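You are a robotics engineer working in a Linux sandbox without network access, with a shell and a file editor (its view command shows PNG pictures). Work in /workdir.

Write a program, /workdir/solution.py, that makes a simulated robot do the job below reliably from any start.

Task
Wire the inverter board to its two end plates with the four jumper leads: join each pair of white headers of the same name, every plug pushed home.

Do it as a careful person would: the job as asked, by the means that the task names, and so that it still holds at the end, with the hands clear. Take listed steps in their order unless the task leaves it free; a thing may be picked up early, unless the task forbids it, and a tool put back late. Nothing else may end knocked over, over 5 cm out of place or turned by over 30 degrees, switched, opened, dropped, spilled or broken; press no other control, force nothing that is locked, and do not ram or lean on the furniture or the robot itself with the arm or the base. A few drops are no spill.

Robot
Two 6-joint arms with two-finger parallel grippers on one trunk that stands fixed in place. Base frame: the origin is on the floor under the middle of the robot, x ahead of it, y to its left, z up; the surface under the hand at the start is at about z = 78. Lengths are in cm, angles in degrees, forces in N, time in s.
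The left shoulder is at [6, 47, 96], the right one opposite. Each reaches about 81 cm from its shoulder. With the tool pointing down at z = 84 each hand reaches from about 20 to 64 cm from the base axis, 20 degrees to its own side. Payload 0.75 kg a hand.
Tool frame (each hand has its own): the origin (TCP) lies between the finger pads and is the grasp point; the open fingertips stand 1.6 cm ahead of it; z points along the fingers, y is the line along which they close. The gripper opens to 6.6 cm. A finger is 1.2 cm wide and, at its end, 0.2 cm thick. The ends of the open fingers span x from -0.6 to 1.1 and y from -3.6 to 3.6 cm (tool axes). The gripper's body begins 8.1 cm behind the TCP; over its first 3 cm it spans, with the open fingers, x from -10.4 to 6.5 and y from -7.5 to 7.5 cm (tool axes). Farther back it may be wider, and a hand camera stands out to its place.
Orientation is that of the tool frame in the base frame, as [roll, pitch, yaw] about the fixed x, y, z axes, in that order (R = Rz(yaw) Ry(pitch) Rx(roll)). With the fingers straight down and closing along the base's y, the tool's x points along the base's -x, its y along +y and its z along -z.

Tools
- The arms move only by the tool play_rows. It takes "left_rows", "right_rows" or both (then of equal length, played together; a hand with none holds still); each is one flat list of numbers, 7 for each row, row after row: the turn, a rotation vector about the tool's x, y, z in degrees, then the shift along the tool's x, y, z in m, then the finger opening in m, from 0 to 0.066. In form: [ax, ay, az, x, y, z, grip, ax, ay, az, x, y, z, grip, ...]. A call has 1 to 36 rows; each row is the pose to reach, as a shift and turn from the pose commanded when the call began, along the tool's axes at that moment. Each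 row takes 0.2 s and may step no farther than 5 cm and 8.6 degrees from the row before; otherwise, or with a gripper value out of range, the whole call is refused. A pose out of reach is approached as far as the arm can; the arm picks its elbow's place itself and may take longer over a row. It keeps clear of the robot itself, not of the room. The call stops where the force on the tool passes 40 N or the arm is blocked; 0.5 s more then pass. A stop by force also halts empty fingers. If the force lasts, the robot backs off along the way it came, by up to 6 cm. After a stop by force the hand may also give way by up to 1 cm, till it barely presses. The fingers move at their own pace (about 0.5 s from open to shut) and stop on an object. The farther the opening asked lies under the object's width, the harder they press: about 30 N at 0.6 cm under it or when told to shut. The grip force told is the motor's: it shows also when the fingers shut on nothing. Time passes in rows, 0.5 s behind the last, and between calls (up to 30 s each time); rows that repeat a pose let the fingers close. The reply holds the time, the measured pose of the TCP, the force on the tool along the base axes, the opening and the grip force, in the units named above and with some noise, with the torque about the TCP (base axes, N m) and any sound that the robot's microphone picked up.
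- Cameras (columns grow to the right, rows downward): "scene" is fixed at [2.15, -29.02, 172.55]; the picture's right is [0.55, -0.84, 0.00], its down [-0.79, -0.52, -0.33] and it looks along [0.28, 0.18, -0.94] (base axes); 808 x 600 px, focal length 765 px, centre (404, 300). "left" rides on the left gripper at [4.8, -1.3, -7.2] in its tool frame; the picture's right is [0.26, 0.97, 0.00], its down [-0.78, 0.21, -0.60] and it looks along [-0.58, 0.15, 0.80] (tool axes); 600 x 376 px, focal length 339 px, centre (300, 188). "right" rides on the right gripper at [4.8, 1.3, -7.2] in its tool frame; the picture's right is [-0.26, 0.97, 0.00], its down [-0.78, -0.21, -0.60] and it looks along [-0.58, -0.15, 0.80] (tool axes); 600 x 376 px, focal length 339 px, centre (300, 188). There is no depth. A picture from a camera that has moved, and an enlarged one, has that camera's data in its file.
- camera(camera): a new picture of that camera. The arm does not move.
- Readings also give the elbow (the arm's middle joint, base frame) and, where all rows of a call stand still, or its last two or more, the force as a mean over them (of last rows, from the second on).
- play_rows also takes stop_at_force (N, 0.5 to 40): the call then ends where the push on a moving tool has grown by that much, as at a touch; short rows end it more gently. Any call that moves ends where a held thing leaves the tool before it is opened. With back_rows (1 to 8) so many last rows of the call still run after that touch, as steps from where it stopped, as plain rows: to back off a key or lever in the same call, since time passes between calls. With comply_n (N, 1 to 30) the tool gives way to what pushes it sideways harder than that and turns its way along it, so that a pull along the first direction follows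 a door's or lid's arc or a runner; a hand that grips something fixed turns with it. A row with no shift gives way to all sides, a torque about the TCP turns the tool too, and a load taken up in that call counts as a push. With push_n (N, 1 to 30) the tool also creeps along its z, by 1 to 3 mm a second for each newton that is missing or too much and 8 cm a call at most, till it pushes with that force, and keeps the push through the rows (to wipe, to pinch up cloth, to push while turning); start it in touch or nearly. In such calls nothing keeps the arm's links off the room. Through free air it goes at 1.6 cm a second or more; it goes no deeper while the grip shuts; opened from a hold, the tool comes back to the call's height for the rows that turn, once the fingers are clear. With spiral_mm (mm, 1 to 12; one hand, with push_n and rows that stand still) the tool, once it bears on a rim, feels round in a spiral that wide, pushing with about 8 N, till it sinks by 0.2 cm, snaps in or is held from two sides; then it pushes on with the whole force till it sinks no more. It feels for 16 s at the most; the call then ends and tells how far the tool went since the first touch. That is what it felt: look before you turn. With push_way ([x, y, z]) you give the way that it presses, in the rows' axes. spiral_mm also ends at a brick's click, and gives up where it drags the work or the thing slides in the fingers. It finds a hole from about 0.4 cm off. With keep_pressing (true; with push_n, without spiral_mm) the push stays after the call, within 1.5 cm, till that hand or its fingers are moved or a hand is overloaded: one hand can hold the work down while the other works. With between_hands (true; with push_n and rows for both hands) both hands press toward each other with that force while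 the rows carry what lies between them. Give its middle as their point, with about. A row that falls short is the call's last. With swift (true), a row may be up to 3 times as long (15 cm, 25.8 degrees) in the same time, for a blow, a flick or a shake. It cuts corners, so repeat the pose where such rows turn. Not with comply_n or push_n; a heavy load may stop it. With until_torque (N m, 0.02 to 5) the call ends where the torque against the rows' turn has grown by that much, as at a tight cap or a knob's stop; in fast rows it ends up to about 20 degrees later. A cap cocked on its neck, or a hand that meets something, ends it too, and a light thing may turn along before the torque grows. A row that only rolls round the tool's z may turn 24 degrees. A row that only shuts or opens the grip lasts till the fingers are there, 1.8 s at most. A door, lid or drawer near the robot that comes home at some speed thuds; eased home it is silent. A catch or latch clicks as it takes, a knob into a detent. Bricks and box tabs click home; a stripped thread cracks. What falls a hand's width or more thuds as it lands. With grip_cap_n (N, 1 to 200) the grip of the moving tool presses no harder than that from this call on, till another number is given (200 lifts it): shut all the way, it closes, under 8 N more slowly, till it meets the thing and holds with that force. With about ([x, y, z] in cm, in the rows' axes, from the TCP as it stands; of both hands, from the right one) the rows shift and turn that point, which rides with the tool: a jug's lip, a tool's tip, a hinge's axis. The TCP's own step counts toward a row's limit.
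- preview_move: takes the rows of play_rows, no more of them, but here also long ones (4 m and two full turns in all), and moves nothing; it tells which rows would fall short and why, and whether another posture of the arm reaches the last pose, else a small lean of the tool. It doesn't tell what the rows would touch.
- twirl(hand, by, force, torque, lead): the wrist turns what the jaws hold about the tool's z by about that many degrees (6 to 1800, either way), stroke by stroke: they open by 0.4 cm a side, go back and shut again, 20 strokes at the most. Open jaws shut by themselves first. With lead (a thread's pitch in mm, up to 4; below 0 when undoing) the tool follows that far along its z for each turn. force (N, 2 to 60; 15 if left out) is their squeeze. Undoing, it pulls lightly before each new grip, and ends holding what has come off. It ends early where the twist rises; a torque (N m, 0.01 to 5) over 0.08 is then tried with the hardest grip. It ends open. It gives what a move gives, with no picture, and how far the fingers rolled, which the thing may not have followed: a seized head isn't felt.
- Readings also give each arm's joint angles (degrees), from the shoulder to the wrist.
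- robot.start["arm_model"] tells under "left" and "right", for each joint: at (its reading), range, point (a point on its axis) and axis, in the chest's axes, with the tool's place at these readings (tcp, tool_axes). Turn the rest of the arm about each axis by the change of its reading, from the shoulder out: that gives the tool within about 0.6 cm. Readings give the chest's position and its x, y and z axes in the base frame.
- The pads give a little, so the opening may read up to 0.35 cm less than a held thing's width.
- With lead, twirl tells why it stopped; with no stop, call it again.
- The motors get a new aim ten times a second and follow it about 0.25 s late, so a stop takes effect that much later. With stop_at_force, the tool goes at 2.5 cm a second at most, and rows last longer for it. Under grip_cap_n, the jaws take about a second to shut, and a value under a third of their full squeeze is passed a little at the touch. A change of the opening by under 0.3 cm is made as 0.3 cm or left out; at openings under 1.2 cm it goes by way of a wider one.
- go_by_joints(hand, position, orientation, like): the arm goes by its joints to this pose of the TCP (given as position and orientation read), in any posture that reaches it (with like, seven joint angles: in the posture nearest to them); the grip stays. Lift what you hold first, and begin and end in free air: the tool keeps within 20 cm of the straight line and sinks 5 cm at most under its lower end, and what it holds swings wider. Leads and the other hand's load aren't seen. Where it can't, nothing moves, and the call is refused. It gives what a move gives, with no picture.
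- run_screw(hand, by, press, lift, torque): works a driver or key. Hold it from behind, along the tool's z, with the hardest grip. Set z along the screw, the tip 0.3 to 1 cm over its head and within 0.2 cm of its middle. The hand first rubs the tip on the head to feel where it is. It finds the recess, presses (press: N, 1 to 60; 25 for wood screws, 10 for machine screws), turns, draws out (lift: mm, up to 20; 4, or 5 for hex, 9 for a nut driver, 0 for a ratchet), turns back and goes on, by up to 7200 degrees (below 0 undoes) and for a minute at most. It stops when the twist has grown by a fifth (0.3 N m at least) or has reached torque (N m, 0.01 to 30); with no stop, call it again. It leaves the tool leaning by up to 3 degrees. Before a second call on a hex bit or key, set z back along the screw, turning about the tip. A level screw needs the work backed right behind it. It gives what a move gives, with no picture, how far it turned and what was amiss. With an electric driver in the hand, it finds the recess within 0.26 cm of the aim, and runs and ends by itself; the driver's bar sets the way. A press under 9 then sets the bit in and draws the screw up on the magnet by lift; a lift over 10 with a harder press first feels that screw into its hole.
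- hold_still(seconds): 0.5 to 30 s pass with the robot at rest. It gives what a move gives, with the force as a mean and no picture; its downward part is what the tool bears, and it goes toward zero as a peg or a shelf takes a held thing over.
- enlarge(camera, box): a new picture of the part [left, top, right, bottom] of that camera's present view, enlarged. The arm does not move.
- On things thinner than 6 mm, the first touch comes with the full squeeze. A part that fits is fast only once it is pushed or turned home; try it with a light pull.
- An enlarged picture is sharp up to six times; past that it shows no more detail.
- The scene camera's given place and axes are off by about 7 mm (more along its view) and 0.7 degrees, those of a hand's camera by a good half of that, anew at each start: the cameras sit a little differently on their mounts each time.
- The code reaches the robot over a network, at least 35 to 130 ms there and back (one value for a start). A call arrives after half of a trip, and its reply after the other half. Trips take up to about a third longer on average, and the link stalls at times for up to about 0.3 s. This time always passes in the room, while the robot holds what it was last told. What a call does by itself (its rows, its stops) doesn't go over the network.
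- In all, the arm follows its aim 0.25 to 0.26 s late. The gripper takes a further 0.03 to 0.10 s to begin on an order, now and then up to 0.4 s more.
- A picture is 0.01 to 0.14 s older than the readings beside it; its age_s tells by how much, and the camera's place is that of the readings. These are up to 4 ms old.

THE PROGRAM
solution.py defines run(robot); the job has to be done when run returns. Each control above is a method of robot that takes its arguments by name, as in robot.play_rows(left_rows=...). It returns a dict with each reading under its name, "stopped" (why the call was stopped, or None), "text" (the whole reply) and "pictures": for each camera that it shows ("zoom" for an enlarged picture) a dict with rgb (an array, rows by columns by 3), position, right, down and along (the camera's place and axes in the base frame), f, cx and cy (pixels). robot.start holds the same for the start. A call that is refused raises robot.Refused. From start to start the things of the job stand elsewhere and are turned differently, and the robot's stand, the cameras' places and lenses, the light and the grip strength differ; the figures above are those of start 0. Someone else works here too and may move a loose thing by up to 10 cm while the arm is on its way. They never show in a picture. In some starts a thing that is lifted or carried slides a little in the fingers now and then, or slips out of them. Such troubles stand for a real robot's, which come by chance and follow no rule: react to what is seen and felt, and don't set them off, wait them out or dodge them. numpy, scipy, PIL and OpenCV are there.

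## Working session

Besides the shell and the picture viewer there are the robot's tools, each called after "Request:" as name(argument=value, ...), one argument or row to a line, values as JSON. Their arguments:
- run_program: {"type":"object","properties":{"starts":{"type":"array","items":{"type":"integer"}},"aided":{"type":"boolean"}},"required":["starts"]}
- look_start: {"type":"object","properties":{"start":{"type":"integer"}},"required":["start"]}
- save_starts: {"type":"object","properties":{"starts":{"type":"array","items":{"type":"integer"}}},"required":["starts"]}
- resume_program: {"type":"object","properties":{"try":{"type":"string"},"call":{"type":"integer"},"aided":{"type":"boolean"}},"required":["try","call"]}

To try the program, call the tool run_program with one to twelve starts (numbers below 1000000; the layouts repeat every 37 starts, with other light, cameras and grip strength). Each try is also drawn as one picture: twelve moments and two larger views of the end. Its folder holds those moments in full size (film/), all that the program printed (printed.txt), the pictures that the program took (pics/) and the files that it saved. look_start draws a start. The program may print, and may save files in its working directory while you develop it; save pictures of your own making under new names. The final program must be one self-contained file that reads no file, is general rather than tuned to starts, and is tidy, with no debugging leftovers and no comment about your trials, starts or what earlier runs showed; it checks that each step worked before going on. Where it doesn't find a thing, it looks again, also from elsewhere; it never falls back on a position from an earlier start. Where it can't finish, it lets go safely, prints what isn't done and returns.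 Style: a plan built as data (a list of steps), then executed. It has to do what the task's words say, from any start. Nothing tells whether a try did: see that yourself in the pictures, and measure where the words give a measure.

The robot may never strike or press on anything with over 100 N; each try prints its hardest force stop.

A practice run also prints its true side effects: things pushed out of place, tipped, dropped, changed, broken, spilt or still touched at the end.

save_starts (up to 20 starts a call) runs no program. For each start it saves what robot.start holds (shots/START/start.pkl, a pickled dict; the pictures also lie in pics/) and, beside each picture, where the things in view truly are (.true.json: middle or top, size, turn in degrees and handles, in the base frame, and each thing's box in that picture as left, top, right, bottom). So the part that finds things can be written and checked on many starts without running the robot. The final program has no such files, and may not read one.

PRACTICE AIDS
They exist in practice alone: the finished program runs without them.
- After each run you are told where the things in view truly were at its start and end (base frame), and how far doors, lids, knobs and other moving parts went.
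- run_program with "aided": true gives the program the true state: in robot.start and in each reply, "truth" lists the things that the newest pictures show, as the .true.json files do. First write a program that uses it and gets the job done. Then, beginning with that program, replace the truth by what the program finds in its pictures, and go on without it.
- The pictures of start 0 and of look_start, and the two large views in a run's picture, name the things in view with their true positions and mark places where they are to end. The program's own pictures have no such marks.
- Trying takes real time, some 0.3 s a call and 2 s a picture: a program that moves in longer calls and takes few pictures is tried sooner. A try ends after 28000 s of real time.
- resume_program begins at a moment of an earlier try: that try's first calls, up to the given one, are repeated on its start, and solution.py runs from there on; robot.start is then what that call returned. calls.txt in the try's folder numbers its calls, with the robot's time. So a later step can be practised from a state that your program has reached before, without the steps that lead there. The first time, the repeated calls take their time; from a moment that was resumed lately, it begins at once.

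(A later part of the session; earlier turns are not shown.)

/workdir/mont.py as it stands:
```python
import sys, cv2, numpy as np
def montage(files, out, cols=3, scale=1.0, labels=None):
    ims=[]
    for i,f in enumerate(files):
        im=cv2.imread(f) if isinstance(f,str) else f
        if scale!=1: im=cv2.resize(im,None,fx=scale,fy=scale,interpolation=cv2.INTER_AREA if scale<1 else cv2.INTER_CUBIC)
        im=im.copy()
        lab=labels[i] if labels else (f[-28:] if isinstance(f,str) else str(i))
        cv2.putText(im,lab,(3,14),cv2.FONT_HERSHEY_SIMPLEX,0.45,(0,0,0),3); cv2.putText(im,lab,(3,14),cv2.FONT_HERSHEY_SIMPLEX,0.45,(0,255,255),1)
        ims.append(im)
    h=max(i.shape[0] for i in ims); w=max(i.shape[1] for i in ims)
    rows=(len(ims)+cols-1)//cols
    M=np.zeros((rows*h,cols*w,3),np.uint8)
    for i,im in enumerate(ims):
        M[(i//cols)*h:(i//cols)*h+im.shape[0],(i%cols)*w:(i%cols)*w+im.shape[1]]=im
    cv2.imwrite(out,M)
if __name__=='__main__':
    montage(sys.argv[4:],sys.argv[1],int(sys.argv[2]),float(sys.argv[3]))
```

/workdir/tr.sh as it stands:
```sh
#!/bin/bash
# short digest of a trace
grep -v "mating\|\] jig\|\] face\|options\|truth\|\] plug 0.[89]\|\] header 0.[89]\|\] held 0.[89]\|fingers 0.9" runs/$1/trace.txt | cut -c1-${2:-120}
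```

```bash
cd /workdir && ./tr.sh 036_start4 150 | head -150
```

```text
[11] votes [ 0.79 -0.17]
[22] votes [0. 0.]
[26] votes [1.45 0.02]
[35] leads 6 [(array([-11.,   9.]), 2, 0.71, 0), (array([-6., 13.]), 2, 0.7, 0)]
[35] grasp 1.32 0 0
[38] grasp 1.0 0 0
[43] landed [ 0.09 -0.01 -0.  ]
[44] grip 0.94 33.5
[59] leads 6 [(array([-9., 18.]), 2, 0.71, 0), (array([-6., 13.]), 2, 0.7, 0)]
[59] grasp 2.15 26 0
[61] grasp 1.75 26 0
[66] landed [-0.19  0.01 -0.  ]
[68] landed [-0.07 -0.1  -0.12]
[69] grip 0.94 32.7
[82] tip [-0.08 -0.08  0.36] [-6.08  9.97  0.63] 0.96 27 [-9.8 11.7  4.1]
[84] tip [-0.05  0.   -0.14] [-5.98  9.59  0.6 ] 0.95 26 [ 3.4 -3.6  5.7]
[86] tip [-0.02 -0.   -0.24] [-5.96  9.61  0.38] 0.94 26 [-5.1  3.9 12. ]
[88] tip [-0.14 -0.01 -0.42] [0.1  2.63 0.23] 0.87 23 [-3.8  7.4 10.7]
[90] tip [-0.06 -0.01 -0.75] [0.26 1.77 0.24] 0.76 21 [-0.6  1.2 11.7]
[90] pushed 4 True
[92] tip [-0.03 -0.02 -0.81] [0.01 1.02 0.1 ] 0.72 21 [-6.8  4.5 19.5]
[92] pushed 9 True
[94] tip [-0.03 -0.03 -0.83] [0.09 0.87 0.15] 0.72 21 [-11.7  13.6  25.8]
[94] pushed 14 True
[99] seat 0.94 [-0.09 -0.03  0.14 -0.09  0.71  0.56] 0.0 [0.94 0.81 0.67 0.68] [101.21 211.05 217.33]
[108] ends [(array([49.82, -8.7 , 78.61]), array([-0.34, -0.62, -0.71]), array([-0.94,  0.15,  0.32]), 0.88)] [-3.58  4.75 -1.33]
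[108] grasp 0.96 41 8
[110] fingers 0.73 [ 0.74  0.   -0.17 -0.12 -0.08 -0.34]
[111] grasp 2.12 41 16
[116] landed [-0.04 -0.22 -0.2 ]
[117] grip 0.96 33.2
[127] tip [-0.04 -0.1   0.52] [ 5.53  9.45 -0.6 ] 0.94 38 [-11.1 -11.6   3.6]
[129] tip [-0.05  0.01 -0.17] [ 6.34  9.54 -0.34] 0.96 37 [-3.1 -5.2  7.2]
[131] tip [ 0.04  0.   -0.38] [ 0.26 -0.11  0.22] 0.95 37 [-0.4  1.7 10. ]
[133] tip [ 0.02  0.   -0.45] [-0.33 -0.03  0.03] 0.96 37 [-14.4 -15.3  15.4]
[133] pushed 4 False
[135] tip [-0.05  0.01 -0.85] [0.8  2.87 0.28] 0.95 34 [-4.6 -3.1 16.4]
[135] pushed 9 True
[140] seat 0.86 [-0.08  0.07  0.04  0.6  -1.06  0.07] 0.0 [0.86 0.75 0.74 0.58] [122.48 246.74 247.3 ]
[154] leads 4 [(array([-6., 13.]), 2, 0.71, 0)]
[154] grasp 0.83 0 0
[156] grasp 0.72 0 0
[161] landed [ 0.07  0.18 -0.17]
[162] grip 0.94 32.8
[177] leads 4 [(array([-5., 19.]), 2, 0.73, 0)]
[177] grasp 3.49 38 0
[180] grasp 4.35 33 0
[185] landed [-0.07 -0.05 -0.08]
[186] grip 0.94 33.0
[201] tip [-0.11 -0.15  0.42] [-5.77  8.97  0.57] 0.96 33 [-10.8  15.2   3.5]
[203] tip [-0.04 -0.31  0.02] [-6.4   8.84  0.37] 0.95 33 [ 3.7 -7.2  7.5]
[208] tip [-0.31 -0.03  0.04] [-5.98  9.44  0.39] 0.95 33 [ 12.4 -18.7  -7.8]
[210] tip [-0.13 -0.    0.02] [-6.1   8.88  0.22] 0.95 33 [-8.  11.1  7.6]
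[213] tip [-0.02 -0.01 -0.2 ] [-5.3  11.11  0.39] 0.95 31 [ 1.  -5.3  9.2]
[215] tip [-0.14 -0.02 -0.26] [0.07 1.55 0.44] 0.91 29 [-1.3 -0.7 10.4]
[217] tip [ 0.02  0.   -0.37] [1.34 1.41 0.18] 0.9 27 [-5.5  2.9 15.9]
[217] pushed 4 False
[219] tip [-0.09 -0.01 -0.69] [0.18 3.01 0.52] 0.89 23 [-1.3 -1.2 17.7]
[219] pushed 9 False
[221] tip [-0.13 -0.01 -0.85] [-0.02  3.18  0.55] 0.9 24 [ 0.3 -5.4 19.2]
[221] pushed 14 True
[226] seat 0.76 [-0.06 -0.04 -0.07  0.31 -5.36  0.39] 0.2 [0.64 0.73 0.76 0.7 ] [120.29 241.17 245.63]
[230] seat 0.86 [ 0.2   0.11  0.11 -0.21  2.88 -0.12] 0.1 [0.77 0.86 0.8  0.78] [103.71 209.74 204.69]
[232] pressed 6 False [0.19 0.01 1.22] [-6.6 11.8 10.8]
[233] pressed 13 False [ 0.08 -0.1   1.21] [  9.  -12.1  11.9]
[234] pressed 20 False [-0.03  0.04  1.18] [-0.7  0.6 22.3]
first_end ('left', 1): the left arm was stopped
[235] TROUBLE the left arm was stopped
[247] renew 0.52 0.24 [ 0.26  0.17 -0.59 -0.37  0.4   0.32]
[251] ends [(array([ 54.49, -17.06,  78.9 ]), array([-0.13, -0.03, -0.99]), array([-0.96, -0.26,  0.13]), 0.49)] [ 0.51 -3.88 -1.22]
[252] ends [(array([52.03, -9.99, 79.6 ]), array([ 0.23, -0.03, -0.97]), array([-0.96, -0.14, -0.23]), 0.39)] [-0.97  3.41 -0.12]
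[253] ends [(array([61.51, -7.73, 79.22]), array([-0.14, -0.05, -0.99]), array([-0.92,  0.36,  0.12]), 0.32)] [ 8.7   4.46 -0.92]
[256] ends [(array([52.21, -9.32, 79.97]), array([-0.62, -0.2 , -0.76]), array([-0.7 ,  0.58,  0.42]), 0.35)] [-0.76  3.8  -0.13]
[257] ends [(array([ 55.51, -17.32,  78.34]), array([ 0.21, -0.11, -0.97]), array([-0.84, -0.53, -0.12]), 0.35)] [ 1.81 -4.3  -2.41]
[258] ends [(array([ 52.2 , -17.52,  78.5 ]), array([ 0.05, -0.95, -0.32]), array([-0.92,  0.09, -0.39]), 0.27)] [-1.5  -4.24 -2.18]
[261] ends [(array([51.56, -5.98, 80.  ]), array([ 0.01, -0.11, -0.99]), array([-1.  , -0.05, -0.01]), 0.46)] [-2.36  7.52 -0.4 ]
[262] ends [(array([ 51.04, -18.17,  78.87]), array([ 0.23, -0.94, -0.25]), array([-0.67, -0.34,  0.66]), 0.26)] [-3.53 -4.62 -1.53]
[263] ends [(array([55.85, -7.15, 79.95]), array([-0.69, -0.63, -0.35]), array([-0.7 ,  0.44,  0.57]), 0.25)] [ 1.86  6.12 -0.45]
[266] ends [(array([ 54.2 , -17.  ,  80.22]), array([ 0.2 , -0.21, -0.96]), array([-0.97,  0.06, -0.22]), 0.43)] [ 0.01 -4.27 -0.91]
[267] ends [(array([ 55.47, -21.35,  80.37]), array([ 0.31, -0.88, -0.37]), array([-0.79, -0.45,  0.42]), 0.41)] [ 0.96 -8.69 -1.17]
[268] ends [(array([71.75, -8.99, 80.22]), array([ 0.27, -0.08, -0.96]), array([-0.79,  0.55, -0.27]), 0.27)] [18.07  2.51 -0.91]
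[271] ends [(array([ 51.33, -17.73,  78.4 ]), array([ 0.2 , -0.79, -0.57]), array([-0.95, -0.3 ,  0.08]), 0.23)] [-1.83 -3.6  -2.  ]
[272] ends [(array([ 52.25, -10.36,  79.72]), array([ 0.01, -0.92, -0.4 ]), array([-0.82, -0.24,  0.53]), 0.25)] [-0.21  3.58 -0.33]
[273] ends [(array([ 53.3 , -17.84,  79.53]), array([-0.05, -0.08, -1.  ]), array([-0.99, -0.09,  0.05]), 0.42)] [ 0.11 -3.95 -0.88]
second_end ('left', 1): the lead's free plug was not found before the jig
[273] TROUBLE the lead's free plug was not found before the jig
[274] grasp 0.92 41 0
[276] grasp 0.88 41 0
[281] landed [-0.09  0.02 -0.07]
[282] grip 0.94 32.9
[283] pulled 4 [-0.02  0.02  0.03] 0.94
[284] pulled 9 [-0.02  0.01  0.04] 0.94
[285] pulled 14 [-0.04 -0.02  0.07] 0.94
[286] pulled 19 [-0.04 -0.05  0.26] 0.94
[287] pulled 24 [-0.03 -0.06  0.29] 0.94
[288] pulled 28 [-0.02 -0.09  0.32] 0.94
second_end ('left', 1): the plug does not come out
[292] TROUBLE the plug does not come out
[296] grasp 0.97 41 0
[298] plug 0.71 [ 0.02 -0.08 -1.16 -2.49  0.94  0.7 ]
[298] grasp 0.99 41 0
[300] plug 0.67 [-0.06  0.04  0.05 -0.11 -0.42 -0.64]
[303] plug 0.69 [ 0.01 -0.01 -0.02 -0.05  0.11  0.04]
[303] landed [ 0.16 -0.3   0.04]
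[304] grip 0.94 33.1
[305] pulled 4 [-0.02  0.06  0.08] 0.94
[306] pulled 9 [-0.02  0.06  0.09] 0.94
[307] pulled 14 [-0.02  0.04  0.1 ] 0.94
[308] pulled 19 [ 0.86 -0.59  3.74] 0.94
[318] held 0.79 [-0.01 -0.    0.    0.12 -0.05  0.07]
[324] tip [ 0.1  -0.15  0.69] [-5.82  8.81  0.43] 0.9 36 [-9.7 11.3  3.4]
[326] tip [-0.03 -0.05  0.31] [-5.8   9.02  0.38] 0.93 36 [ 12.2 -16.4  -3.7]
[328] tip [-0.03 -0.   -0.1 ] [-5.85  9.13  0.33] 0.95 36 [-2.6  2.4  6.3]
[331] tip [ 0.02 -0.   -0.15] [-5.47  8.94  0.36] 0.95 36 [-5.1  4.4  8.1]
[333] tip [-0.14 -0.01 -0.21] [0.4  2.73 0.23] 0.95 33 [-5.   4.9  9.6]
[335] tip [ 0.01 -0.   -0.35] [1.71 0.29 0.2 ] 0.93 32 [-4.   2.6 14.2]
[335] pushed 4 False
[337] tip [-0.07 -0.02 -0.65] [ 0.81  4.37 -1.96] 0.88 27 [-1.6 -1.6 14.9]
[337] pushed 9 False
[339] tip [-0.06 -0.01 -0.89] [-0.25  2.83  0.7 ] 0.88 28 [-8.2 13.5 22.7]
[339] pushed 14 True
[344] seat 0.92 [-0.07 -0.01  0.03  0.24  0.92  1.03] 0.0 [0.92 0.66 0.78 0.59] [110.63 224.87 226.38]
[353] ends [(array([ 52.87, -17.31,  80.04]), array([-0.53, -0.17, -0.83]), array([-0.78,  0.48,  0.4 ]), 0.29)] [-1.65 -3.87 -0.36]
[354] ends [(array([60.88, -8.03, 79.55]), array([-0.08, -0.04, -1.  ]), array([-0.94,  0.35,  0.06]), 0.3)] [ 6.84  4.98 -0.85]
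[355] ends [(array([52.5 , -9.82, 79.19]), array([-0.79, -0.57, -0.22]), array([-0.61,  0.72,  0.33]), 0.37)] [-1.63  3.64 -1.21]
[358] ends [(array([52.43, -9.26, 79.76]), array([-0.63, -0.17, -0.76]), array([-0.68,  0.6 ,  0.43]), 0.32)] [-0.55  3.85 -0.34]
[359] ends [(array([60.63, -6.49, 79.23]), array([-0.07, -0.02, -1.  ]), array([-0.75,  0.66,  0.05]), 0.39)] [ 7.84  5.95 -0.88]
[360] ends [(array([ 54.95, -17.2 ,  78.89]), array([ 0.21, -0.09, -0.97]), array([-0.86, -0.5 , -0.14]), 0.3)] [ 1.26 -4.2  -1.82]
[363] ends [(array([51.69, -5.68, 79.78]), array([-0.03, -0.02, -1.  ]), array([-0.99, -0.11,  0.03]), 0.64)] [-2.21  7.81 -0.62]
[364] ends [(array([ 52.98, -17.48,  79.74]), array([ 0.11, -0.05, -0.99]), array([-0.98,  0.18, -0.12]), 0.35)] [-1.55 -4.04 -0.66]
[365] ends [(array([ 50.22, -18.45,  79.85]), array([ 0.23, -0.8 , -0.56]), array([-0.6 , -0.57,  0.56]), 0.25)] [-4.36 -4.86 -0.55]
[368] ends [(array([ 55.18, -21.48,  80.26]), array([ 0.13, -0.21, -0.97]), array([-0.94,  0.27, -0.18]), 0.45)] [ 0.64 -8.82 -1.31]
[369] ends [(array([ 54.58, -17.14,  80.04]), array([ 0.16, -0.21, -0.97]), array([-0.98,  0.06, -0.17]), 0.4)] [ 0.34 -4.44 -1.14]
[370] ends [(array([51.62, -9.39, 78.98]), array([ 0.32, -0.86, -0.4 ]), array([-0.88, -0.12, -0.46]), 0.3)] [-2.09  3.55 -1.41]
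[373] ends [(array([ 51.38, -18.48,  78.48]), array([ 0.18, -0.79, -0.59]), array([-0.96, -0.28,  0.08]), 0.26)] [-1.82 -4.4  -1.98]
[374] ends [(array([ 52.2 , -10.26,  79.66]), array([ 0.11, -0.72, -0.69]), array([-0.81, -0.47,  0.36]), 0.22)] [-0.21  3.63 -0.42]
[375] ends [(array([ 53.39, -17.66,  79.12]), array([ 0.01, -0.1 , -1.  ]), array([-1.  , -0.08,  0.  ]), 0.44)] [ 0.25 -3.81 -1.3 ]
second_end ('left', 1): the lead's free plug was not found before the jig
[375] TROUBLE the lead's free plug was not found before the jig
[385] leads 5 [(array([ -9., -14.]), 2, 0.8, 0), (array([ -4., -18.]), 2, 0.75, 0)]
[385] grasp 0.18 38 0
[387] plug 0.62 [ 1.15  1.27 -0.34  1.22  0.84 -3.86]
first_end ('right', 0): the plug is not where it was seen
[387] TROUBLE the plug is not where it was seen
[399] leads 4 [(array([ -4., -18.]), 2, 0.78, 0), (array([ -9., -14.]), 2, 0.76, 0)]
[399] grasp 0.06 42 0
[401] plug 0.63 [ 1.23  1.21 -0.32  1.44  4.42 -5.94]
first_end ('right', 0): the plug is not where it was seen
[401] TROUBLE the plug is not where it was seen
[412] leads 4 [(array([ -9., -14.]), 2, 0.76, 0), (array([ -4., -18.]), 2, 0.76, 0)]
```

View /workdir/runs/036_start4/film.png

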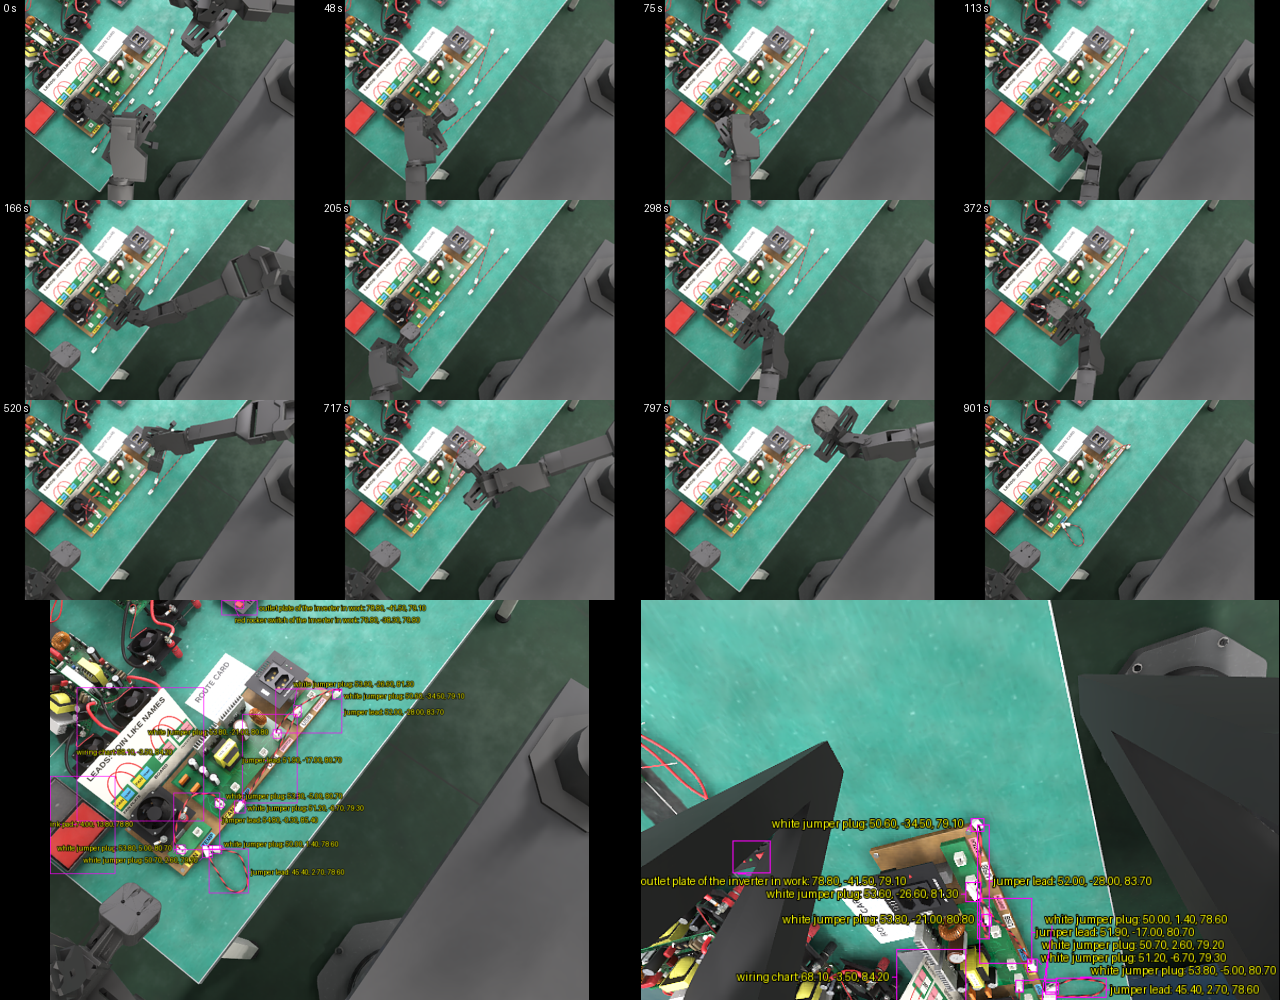

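```bash
cd /workdir && ./tr.sh 036_start4 150 | tail -n +151 | grep -v "ends" | head -150; cd runs/036_start4; ls dbg_22* dbg_23* dbg_24* dbg_25* dbg_26* dbg_38* dbg_40*; cd ../..; python mont.py tmp/m.jpg 3 0.7 runs/036_start4/dbg_226_seat.jpg runs/036_start4/dbg_230_seat.jpg runs/036_start4/dbg_250_jig.jpg runs/036_start4/dbg_260_jig.jpg runs/036_start4/dbg_261_ends.jpg runs/036_start4/dbg_387_plug.jpg
```

```text
[412] grasp 0.16 38 0
[414] grasp 0.05 42 0
[419] landed [ 0.34 -0.13  0.05]
[421] landed [ 0.07 -0.22 -0.06]
[422] grip 0.94 32.6
[435] tip [-0.19  0.11  0.52] [ 6.35  9.36 -0.7 ] 0.95 41 [-9.  -3.5  4.7]
[437] tip [-0.09 -0.   -0.02] [ 5.88  9.26 -0.48] 0.95 41 [0.8 0.5 6.2]
[440] tip [-0.02  0.   -0.22] [ 5.98 11.71 -0.63] 0.96 38 [-3.5 -2.3  7. ]
[442] tip [-0.02 -0.   -0.29] [0.71 1.56 0.55] 0.96 37 [ 3.7  1.  11.6]
[444] tip [ 0.03 -0.01 -0.4 ] [-0.4   1.98 -0.3 ] 0.96 34 [-5.1 -2.1 16.7]
[444] pushed 4 False
[446] tip [ 0.14 -0.02 -0.36] [-0.91 -1.65  0.16] 0.96 36 [-4.6 -0.3 21.8]
[446] pushed 9 False
[448] tip [-0.02 -0.01 -0.52] [ 0.75  6.83 -0.15] 0.96 29 [-14.2  -4.2  23.4]
[448] pushed 14 False
[450] tip [-0.09 -0.   -0.68] [ 0.61  5.   -0.89] 0.96 30 [ 0.8  0.9 28.5]
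[450] pushed 19 False
[452] tip [-0.09  0.01 -0.85] [0.45 2.18 0.51] 0.93 33 [-1.9  0.4 28.9]
[452] pushed 24 True
[457] seat 0.90 [-0.06  0.02  0.1   0.32  1.58 -0.5 ] 0.0 [0.9  0.75 0.71 0.66] [127.77 248.16 246.92]
[461] grasp 0.0 48 0
[463] grasp 0.0 48 0
[468] landed [ 0.08 -0.01  0.11]
[469] grip 0.94 33.1
[479] tip [-0.25  0.09  0.47] [ 5.46 10.03 -0.52] 0.82 48 [-10.6  -7.2   2.7]
[481] tip [-0.    0.18  0.01] [ 6.01  9.55 -0.18] 0.75 47 [-0.1  1.6 10. ]
[484] tip [0.04 0.15 0.02] [ 5.35 10.76 -0.48] 0.73 45 [ 0.   2.3 11.4]
[487] tip [ 0.1   0.15 -0.01] [ 5.45  9.56 -0.25] 0.64 44 [-2.   0.4  8.5]
[490] tip [ 0.12 -0.09  0.01] [ 5.63 11.44 -0.65] 0.68 42 [-5.2 -2.2 12.6]
[495] tip [-0.13  0.24  0.36] [ 5.75  9.73 -0.59] 0.6 42 [13.   9.2 -6.3]
[497] tip [0.07 0.13 0.29] [ 6.44  8.51 -0.56] 0.6 42 [3.1 2.2 4.2]
[499] tip [-0.06  0.06  0.04] [ 5.35  9.67 -0.41] 0.62 42 [-6.3 -4.4  9.1]
[502] tip [ 0.13 -0.01 -0.09] [ 6.63  9.82 -0.31] 0.65 41 [0.7 0.2 6.6]
[507] tip [-0.2   0.2   0.35] [ 5.78  9.39 -0.37] 0.6 41 [11.5  7.5 -7.2]
[509] tip [-0.09  0.2   0.09] [5.7  9.28 0.03] 0.55 41 [-5.4 -3.8  8.1]
[512] tip [ 0.16 -0.02 -0.06] [ 6.3   9.72 -0.43] 0.65 40 [3.5 1.2 4.9]
[517] held 0.62 [ 0.   -0.    0.    0.02  0.07 -0.06]
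[523] tip [-0.19 -0.07  0.43] [ 5.68  9.28 -0.25] 0.54 40 [-9.6 -5.   4.9]
[525] tip [-0.12  0.04 -0.18] [ 5.76  9.1  -0.7 ] 0.61 39 [-1.1  0.2  6.2]
[527] tip [ 0.04 -0.01 -0.26] [ 0.17 -0.51  0.31] 0.95 40 [ 1.5  1.6 10.5]
[529] tip [ 0.04 -0.01 -0.4 ] [-1.17  0.72 -0.77] 0.95 39 [-17.5  -9.9  19.3]
[529] pushed 4 False
[531] tip [-0.02  0.   -0.6 ] [-0.13  5.24  0.78] 0.96 33 [-0.2  1.1 17.1]
[531] pushed 9 False
[533] tip [-0.11  0.01 -0.69] [0.68 4.53 0.72] 0.95 33 [ 6.2  2.2 18.9]
[533] pushed 14 False
[535] tip [-0.09  0.01 -0.8 ] [0.48 4.29 0.7 ] 0.95 33 [-10.5  -7.5  27.2]
[535] pushed 19 True
[537] tip [-0.09  0.01 -0.83] [0.24 3.98 0.24] 0.94 34 [-10.7  -8.2  30.7]
[537] pushed 24 True
[542] seat 0.77 [-0.29  0.06  0.15 -0.32  2.93 -1.62] 0.0 [0.77 0.75 0.75 0.6 ] [122.64 245.08 246.33]
[552] leads 2 [(array([ -9., -14.]), 2, 0.75, 0)]
[552] grasp 0.46 42 0
[554] plug 0.79 [ 1.19  1.01  1.3   0.55  1.38 -1.56]
[554] grasp 0.0 42 0
[559] landed [ 0.13 -0.15 -0.11]
[560] grip 0.92 32.9
[573] tip [-0.01  0.13  0.62] [ 5.83  9.25 -0.42] 0.95 41 [-9.8 -4.6  4.6]
[575] tip [-0.03 -0.   -0.09] [ 5.45  9.37 -1.31] 0.95 41 [1.9 0.5 5.1]
[578] tip [-0.02  0.   -0.17] [ 6.21 11.59 -0.67] 0.95 38 [ 0.2 -0.7  3.8]
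[580] tip [-0.01 -0.   -0.35] [0.7  0.69 0.42] 0.95 38 [6.3 2.5 9.5]
[582] tip [ 0.04 -0.01 -0.83] [-0.2   0.21  0.03] 0.95 38 [-8.4 -5.1 12.4]
[582] pushed 4 True
[584] tip [ 0.02 -0.   -0.87] [-0.04  0.09 -0.04] 0.95 38 [-2.   1.2 14.4]
[584] pushed 9 True
[589] seat 0.92 [-0.04 -0.03  0.07 -0.04  0.76 -0.43] 0.0 [0.92 0.79 0.73 0.67] [113.82 230.87 238.18]
second_end ('right', 1): the lead's free plug was not found before the jig
[615] TROUBLE the lead's free plug was not found before the jig
[615] grasp 0.32 41 0
[617] grasp 0.1 48 0
[622] landed [-0.07  0.01 -0.03]
[623] grip 0.94 33.0
[624] pulled 4 [-0.03  0.    0.01] 0.94
[625] pulled 9 [-0.02  0.    0.04] 0.94
[626] pulled 14 [0.   0.   0.11] 0.94
[627] pulled 19 [-0.03  0.05  0.26] 0.94
[628] pulled 24 [0.16 0.05 0.44] 0.94
[629] pulled 28 [0.23 0.06 0.5 ] 0.94
second_end ('right', 1): the plug does not come out
[633] TROUBLE the plug does not come out
[633] grasp 0.32 41 0
[635] grasp 0.39 41 0
[642] landed [-0.06 -0.08  0.09]
[643] grip 0.94 33.0
[644] pulled 4 [-0.02 -0.01  0.  ] 0.94
[645] pulled 9 [-0.07 -0.01  0.02] 0.94
[646] pulled 14 [-0.03  0.01  0.13] 0.94
[647] pulled 19 [-0.05  0.01  0.31] 0.94
[648] pulled 24 [0.08 0.02 0.58] 0.94
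[649] pulled 28 [1.24 0.36 3.7 ] 0.94
second_end ('right', 1): the right arm was stopped
[653] TROUBLE the right arm was stopped
[657] renew 0.17 0.4 [ 0.2  -0.56  0.26 -0.56 -0.21  0.28]
second_end ('left', 1): the lead's free plug was not found before the jig
[683] TROUBLE the lead's free plug was not found before the jig
[684] grasp 0.96 41 0
[686] grasp 0.99 41 0
[691] plug 0.79 [ 0.03  0.02  0.02  0.09 -0.31 -0.52]
[691] landed [-0.07 -0.04 -0.  ]
[692] grip 0.94 32.6
[693] pulled 4 [-0.04  0.06  0.07] 0.94
[694] pulled 9 [-0.03  0.04  0.07] 0.94
[695] pulled 14 [-0.03  0.04  0.09] 0.94
[696] pulled 19 [-0.06  0.    0.38] 0.94
[697] pulled 24 [ 0.18 -0.1   0.74] 0.96
second_end ('left', 1): the left arm was stopped
[698] TROUBLE the left arm was stopped
second_end ('left', 1): the left hand cannot reach [46.1 -4.  88.6]
[700] TROUBLE the left hand cannot reach [46.1 -4.  88.6]
[708] renew 0.89 0.42 [ 0.02  0.23 -1.35  0.15  1.23  0.38]
[717] leads 4 [(array([-13.,  10.]), 1, 0.0, 0)]
first_end ('right', 1): no loose lead was found within reach
[717] TROUBLE no loose lead was found within reach
[725] leads 0 []
first_end ('right', 1): no loose lead was found within reach
[725] TROUBLE no loose lead was found within reach
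[734] leads 2 [(array([-13.,   9.]), 1, 0.0, 0)]
first_end ('right', 1): no loose lead was found within reach
[734] TROUBLE no loose lead was found within reach
not done: header 4 from the left has no plug that is home
not done: header 5 from the left has no plug that is home
not done: header 7 from the left has no plug that is home
dbg_221_mating.jpg
dbg_226_seat.jpg
dbg_230_seat.jpg
dbg_250_jig.jpg
dbg_251_ends.jpg
dbg_252_ends.jpg
dbg_253_ends.jpg
dbg_255_jig.jpg
dbg_256_ends.jpg
dbg_257_ends.jpg
dbg_258_ends.jpg
dbg_260_jig.jpg
dbg_261_ends.jpg
dbg_262_ends.jpg
dbg_263_ends.jpg
dbg_265_jig.jpg
dbg_266_ends.jpg
dbg_267_ends.jpg
dbg_268_ends.jpg
dbg_385_jig.jpg
dbg_385_leads.jpg
dbg_387_plug.jpg
dbg_401_plug.jpgls: cannot access 'dbg_24*': No such file or directory
```

View /workdir/tmp/m.jpg

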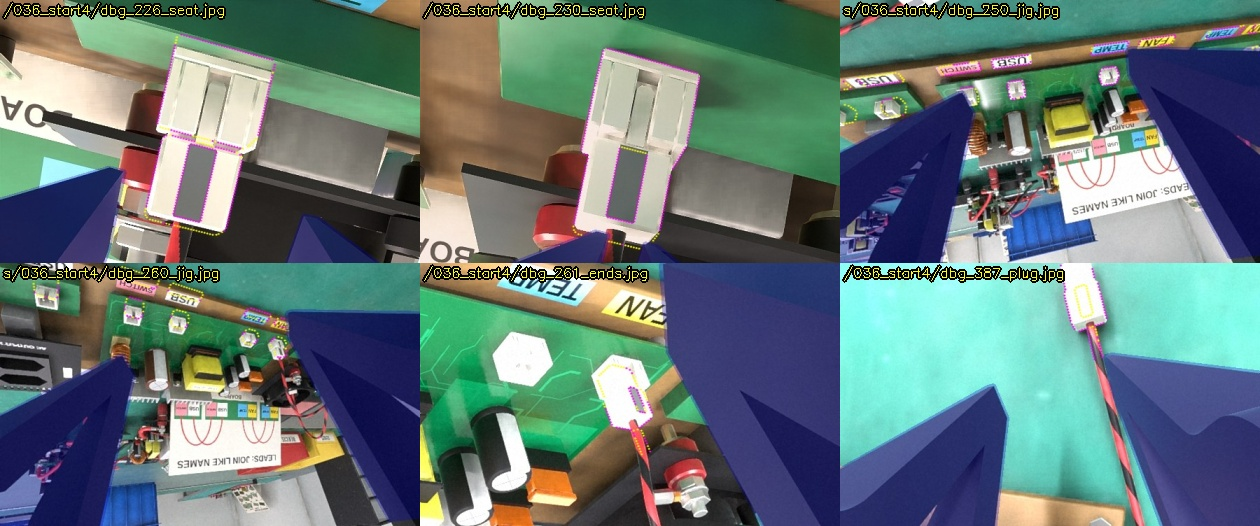

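```bash
cd /workdir && ls runs/036_start4/film runs/036_start4/pics | head -30; cat t4.py; python mont.py tmp/m.jpg 3 0.7 runs/036_start4/dbg_177_leads.jpg runs/036_start4/dbg_19[0-9]_header.jpg runs/036_start4/dbg_255_jig.jpg runs/036_start4/dbg_265_jig.jpg runs/036_start4/dbg_270_jig.jpg runs/036_start4/dbg_59[0-9]_jig.jpg runs/036_start4/dbg_60[0-9]_jig.jpg
```

```text
runs/036_start4/film:
00_0s.png
01_48s.png
02_75s.png
03_113s.png
04_166s.png
05_205s.png
06_298s.png
07_372s.png
08_520s.png
09_717s.png
10_797s.png
11_901s.png

runs/036_start4/pics:
000_left.json
000_left.png
000_right.json
000_right.png
000_scene.json
000_scene.png
004_left.json
004_left.png
005_zoom.json
005_zoom.png
006_zoom.json
006_zoom.png
007_zoom.json
007_zoom.png
008_zoom.json
from lib import *
run,side,a,b=sys.argv[1],sys.argv[2],int(sys.argv[3]),int(sys.argv[4])
log=load(run); st={r[0]:r[1] for t,r in log if t=='state'}
class Rb: pass
rb=Rb(); rb.start=log[0][1]; ch=Chain(rb.start,side)
for t,r in log[1:]:
    if isinstance(r,dict) and r.get('name')=='play_rows' and a<=r['call']<=b and side+'_rows' in r['args'] and r['call'] in st:
        h=st[r['call']][side=='right'][1]
        print(r['call'],h['pose'][:3,3],'miss',showstep(offset(ch.pose(h['aim']),h['pose'])),'q',np.round(np.degrees(h['q'])),'F',h['force'],r['stopped'] or '',*extra(r))
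```

View /workdir/tmp/m.jpg

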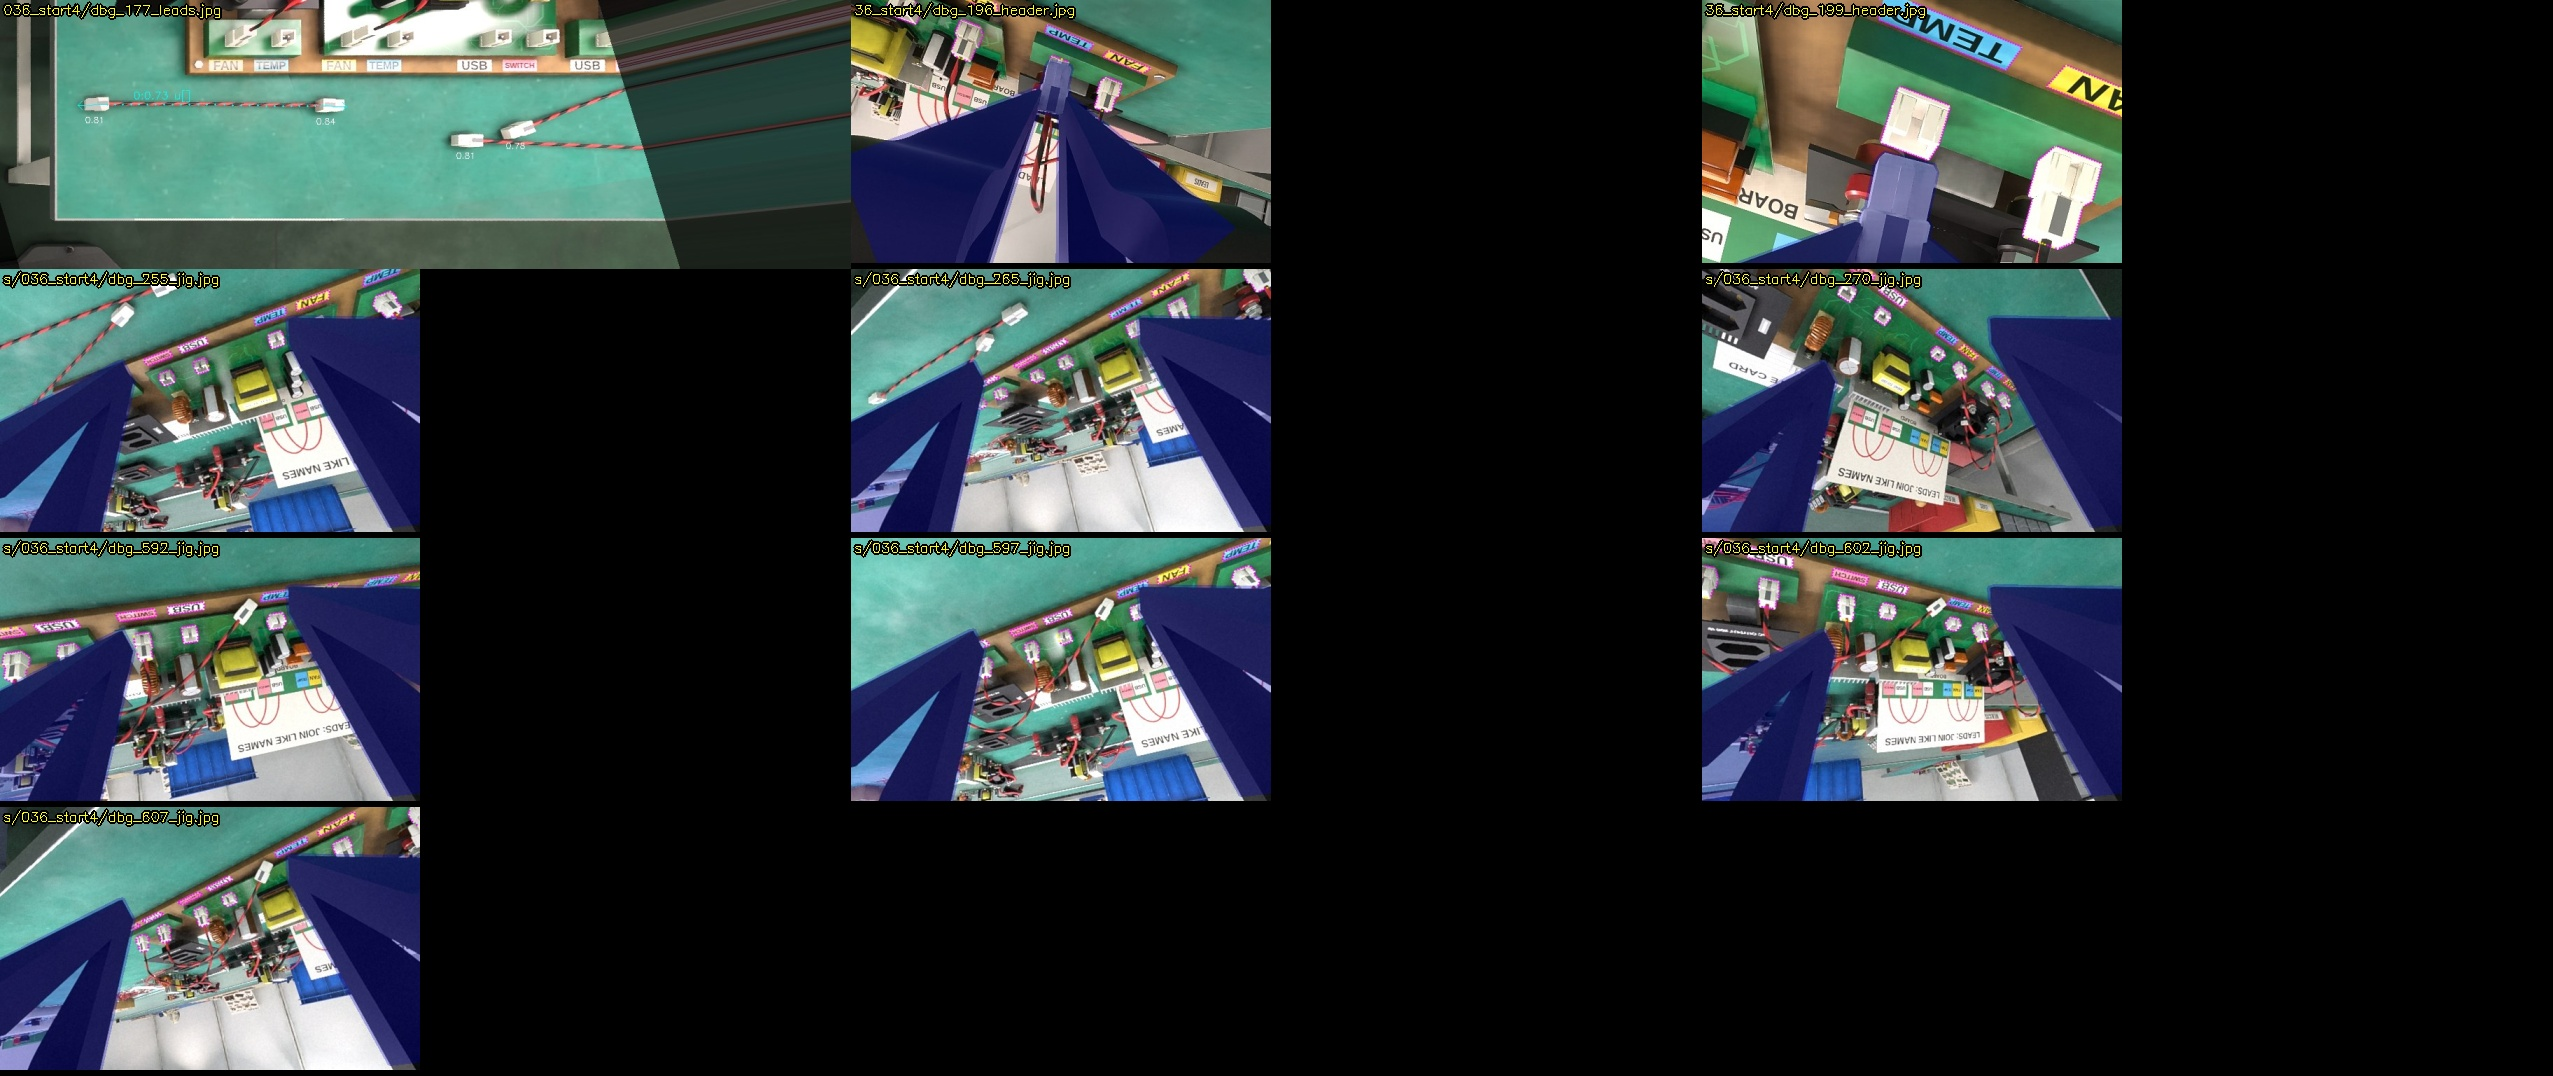

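```bash
cd /workdir && python t4.py 036_start4 left 185 197 | cut -c1-170; grep -a "^\[59[0-9]\]\|^\[60[0-9]\]\|^\[61[0-4]\]" runs/036_start4/trace.txt | cut -c1-160; grep -a "^\[177\]\|^\[154\]" runs/036_start4/trace.txt | cut -c1-400;  python mont.py tmp/m.jpg 2 1 runs/036_start4/pics/196_left.png runs/036_start4/dbg_593_ends.jpg runs/036_start4/dbg_598_ends.jpg runs/036_start4/dbg_603_ends.jpg
```

```text
186 [48.5  -3.   79.49] miss [ 0.25  0.05  0.28 -0.36 -0.16  0.29] q [ 42.  62.  44.  30.  55. 116.] F [-2.   3.   3.4] 
188 [48.37 -2.96 80.81] miss [-0.32  0.18 -1.68  0.87  1.22  0.01] q [ 42.  61.  44.  29.  57. 118.] F [ 12.8 -11.3  -5.9] 
189 [ 45.26   0.3  102.13] miss [-0.14 -0.36 -1.12  0.26  0.83  0.04] q [ 66.  46.  45. -61.  81.  57.] F [ 10.2 -22.2   0.4] 
191 [45.3   0.23 94.44] miss [-0.1  -0.15  0.62 -0.83  0.12  0.31] q [ 66.  49.  55. -63.  75.  69.] F [ 1.1 -2.9  3.8] 
193 [45.29  0.45 87.57] miss [-0.15 -0.36  0.77 -0.75 -0.32  0.06] q [ 66.  50.  65. -66.  64.  88.] F [ 0.5 -2.2  3.9] 
194 [46.38  0.62 85.48] miss [-0.11 -0.04 -1.01  1.2   0.32 -0.2 ] q [ 61.  45.  73. -58.  47. 100.] F [  9.1 -17.   -7. ] 
197 [48.35  0.69 85.7 ] miss [-0.25 -0.07  0.2  -0.28  0.18 -0.2 ] q [ 59.  47.  69. -58.  47.  96.] F [-8.4 13.8  2.5] 
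[592] jig 0.96 [ 53.2  -13.09  79.98  -4.58  -1.84   4.81] [0 1 2 3 4 5 6 7]
[593] ends [(array([ 51.46, -12.44,  79.06]), array([-0.25,  0.67, -0.69]), array([-0.95, -0.05,  0.29]), 0.96)] [-1.7   0.86 -0.81]
[594] ends [(array([ 52.92, -17.14,  79.89]), array([-0.51, -0.02, -0.86]), array([-0.55, -0.76,  0.35]), 0.41)] [-0.63 -4.   -0.4 ]
[595] ends [(array([57.22, -6.9 , 79.81]), array([ 0.13,  0.24, -0.96]), array([-0.76, -0.6 , -0.25]), 0.29)] [4.53 5.83 0.17]
[597] jig 0.92 [ 53.21 -12.93  80.31  -4.02  -0.97   4.92] [1 2 3 4 5 6]
[598] ends [(array([ 51.39, -12.29,  79.47]), array([-0.26,  0.68, -0.68]), array([-0.95, -0.07,  0.3 ]), 0.95)] [-1.77  0.85 -0.75]
[599] ends [(array([50.35, -9.87, 79.14]), array([ 0.25,  0.89, -0.37]), array([-0.75,  0.42,  0.51]), 0.42)] [-2.6   3.37 -0.9 ]
[600] ends [(array([ 52.5 , -17.83,  78.28]), array([ 0.  ,  0.96, -0.28]), array([-0.89,  0.13,  0.43]), 0.33)] [-1.17 -4.66 -2.34]
[602] jig 0.96 [ 52.56 -13.17  79.78  -3.48  -1.1    5.64] [2 3 4 5 6 7]
[603] ends [(array([ 50.83, -12.48,  78.84]), array([-0.26,  0.69, -0.68]), array([-0.95, -0.08,  0.29]), 0.9)] [-1.67  0.92 -0.85]
[604] ends [(array([ 53.53, -16.71,  78.76]), array([ 0.1 ,  0.74, -0.67]), array([-0.67,  0.54,  0.5 ]), 0.35)] [ 0.6  -3.54 -1.25]
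[605] ends [(array([ 51.51, -17.04,  77.4 ]), array([ 0.25,  0.88, -0.39]), array([-0.6 ,  0.46,  0.66]), 0.35)] [-1.47 -3.59 -2.58]
[607] jig 0.98 [ 53.83 -12.6   80.66  -4.88  -2.12   4.11] [1 2 3 4 5 6 7]
[608] ends [(array([ 51.86, -11.89,  79.82]), array([-0.26,  0.67, -0.69]), array([-0.95, -0.04,  0.31]), 0.96)] [-1.94  0.92 -0.7 ]
[609] ends [(array([ 75.01, -11.08,  79.31]), array([ 0.27,  0.88, -0.39]), array([-0.61,  0.47,  0.63]), 0.2)] [21.17  0.14 -2.06]
[610] ends [(array([ 54.96, -16.74,  79.78]), array([-0.37, -0.01, -0.93]), array([-0.63, -0.73,  0.26]), 0.48)] [ 0.79 -4.12 -1.27]
[612] jig 0.97 [ 52.66 -13.75  80.14  -2.72   0.64   5.63] [0 1 2 3 4 5 6]
[613] ends [(array([ 50.86, -13.17,  79.34]), array([-0.26,  0.69, -0.67]), array([-0.95, -0.08,  0.29]), 0.82)] [-1.72  0.79 -0.79]
[614] ends [(array([ 53.45, -17.13,  78.65]), array([-0.04,  0.23, -0.97]), array([-0.97, -0.24, -0.02]), 0.41)] [ 0.47 -3.37 -1.65]
[154] jig 0.85 [ 52.66 -13.74  81.06   0.14  -0.99  -1.63]
[154] leads 4 [(array([-6., 13.]), 2, 0.71, 0)]
[154] options [(6.08, array([-5.91, 23.85]), True)]
[154] grasp 0.83 0 0
[177] jig 0.83 [ 52.64 -13.78  81.12   0.1   -0.97  -1.63]
[177] leads 4 [(array([-5., 19.]), 2, 0.73, 0)]
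[177] options [(6.89, array([-5.48,  8.64]), False)]
[177] grasp 3.49 38 0[ WARN:0@0.008] global loadsave.cpp:275 findDecoder imread_('runs/036_start4/pics/196_left.png'): can't open/read file: check file path/integrity
Traceback (most recent call last):
  File "/workdir/mont.py", line 18, in <module>
    montage(sys.argv[4:],sys.argv[1],int(sys.argv[2]),float(sys.argv[3]))
    ~~~~~~~^^^^^^^^^^^^^^^^^^^^^^^^^^^^^^^^^^^^^^^^^^^^^^^^^^^^^^^^^^^^^^
  File "/workdir/mont.py", line 7, in montage
    im=im.copy()
       ^^^^^^^
AttributeError: 'NoneType' object has no attribute 'copy'
```

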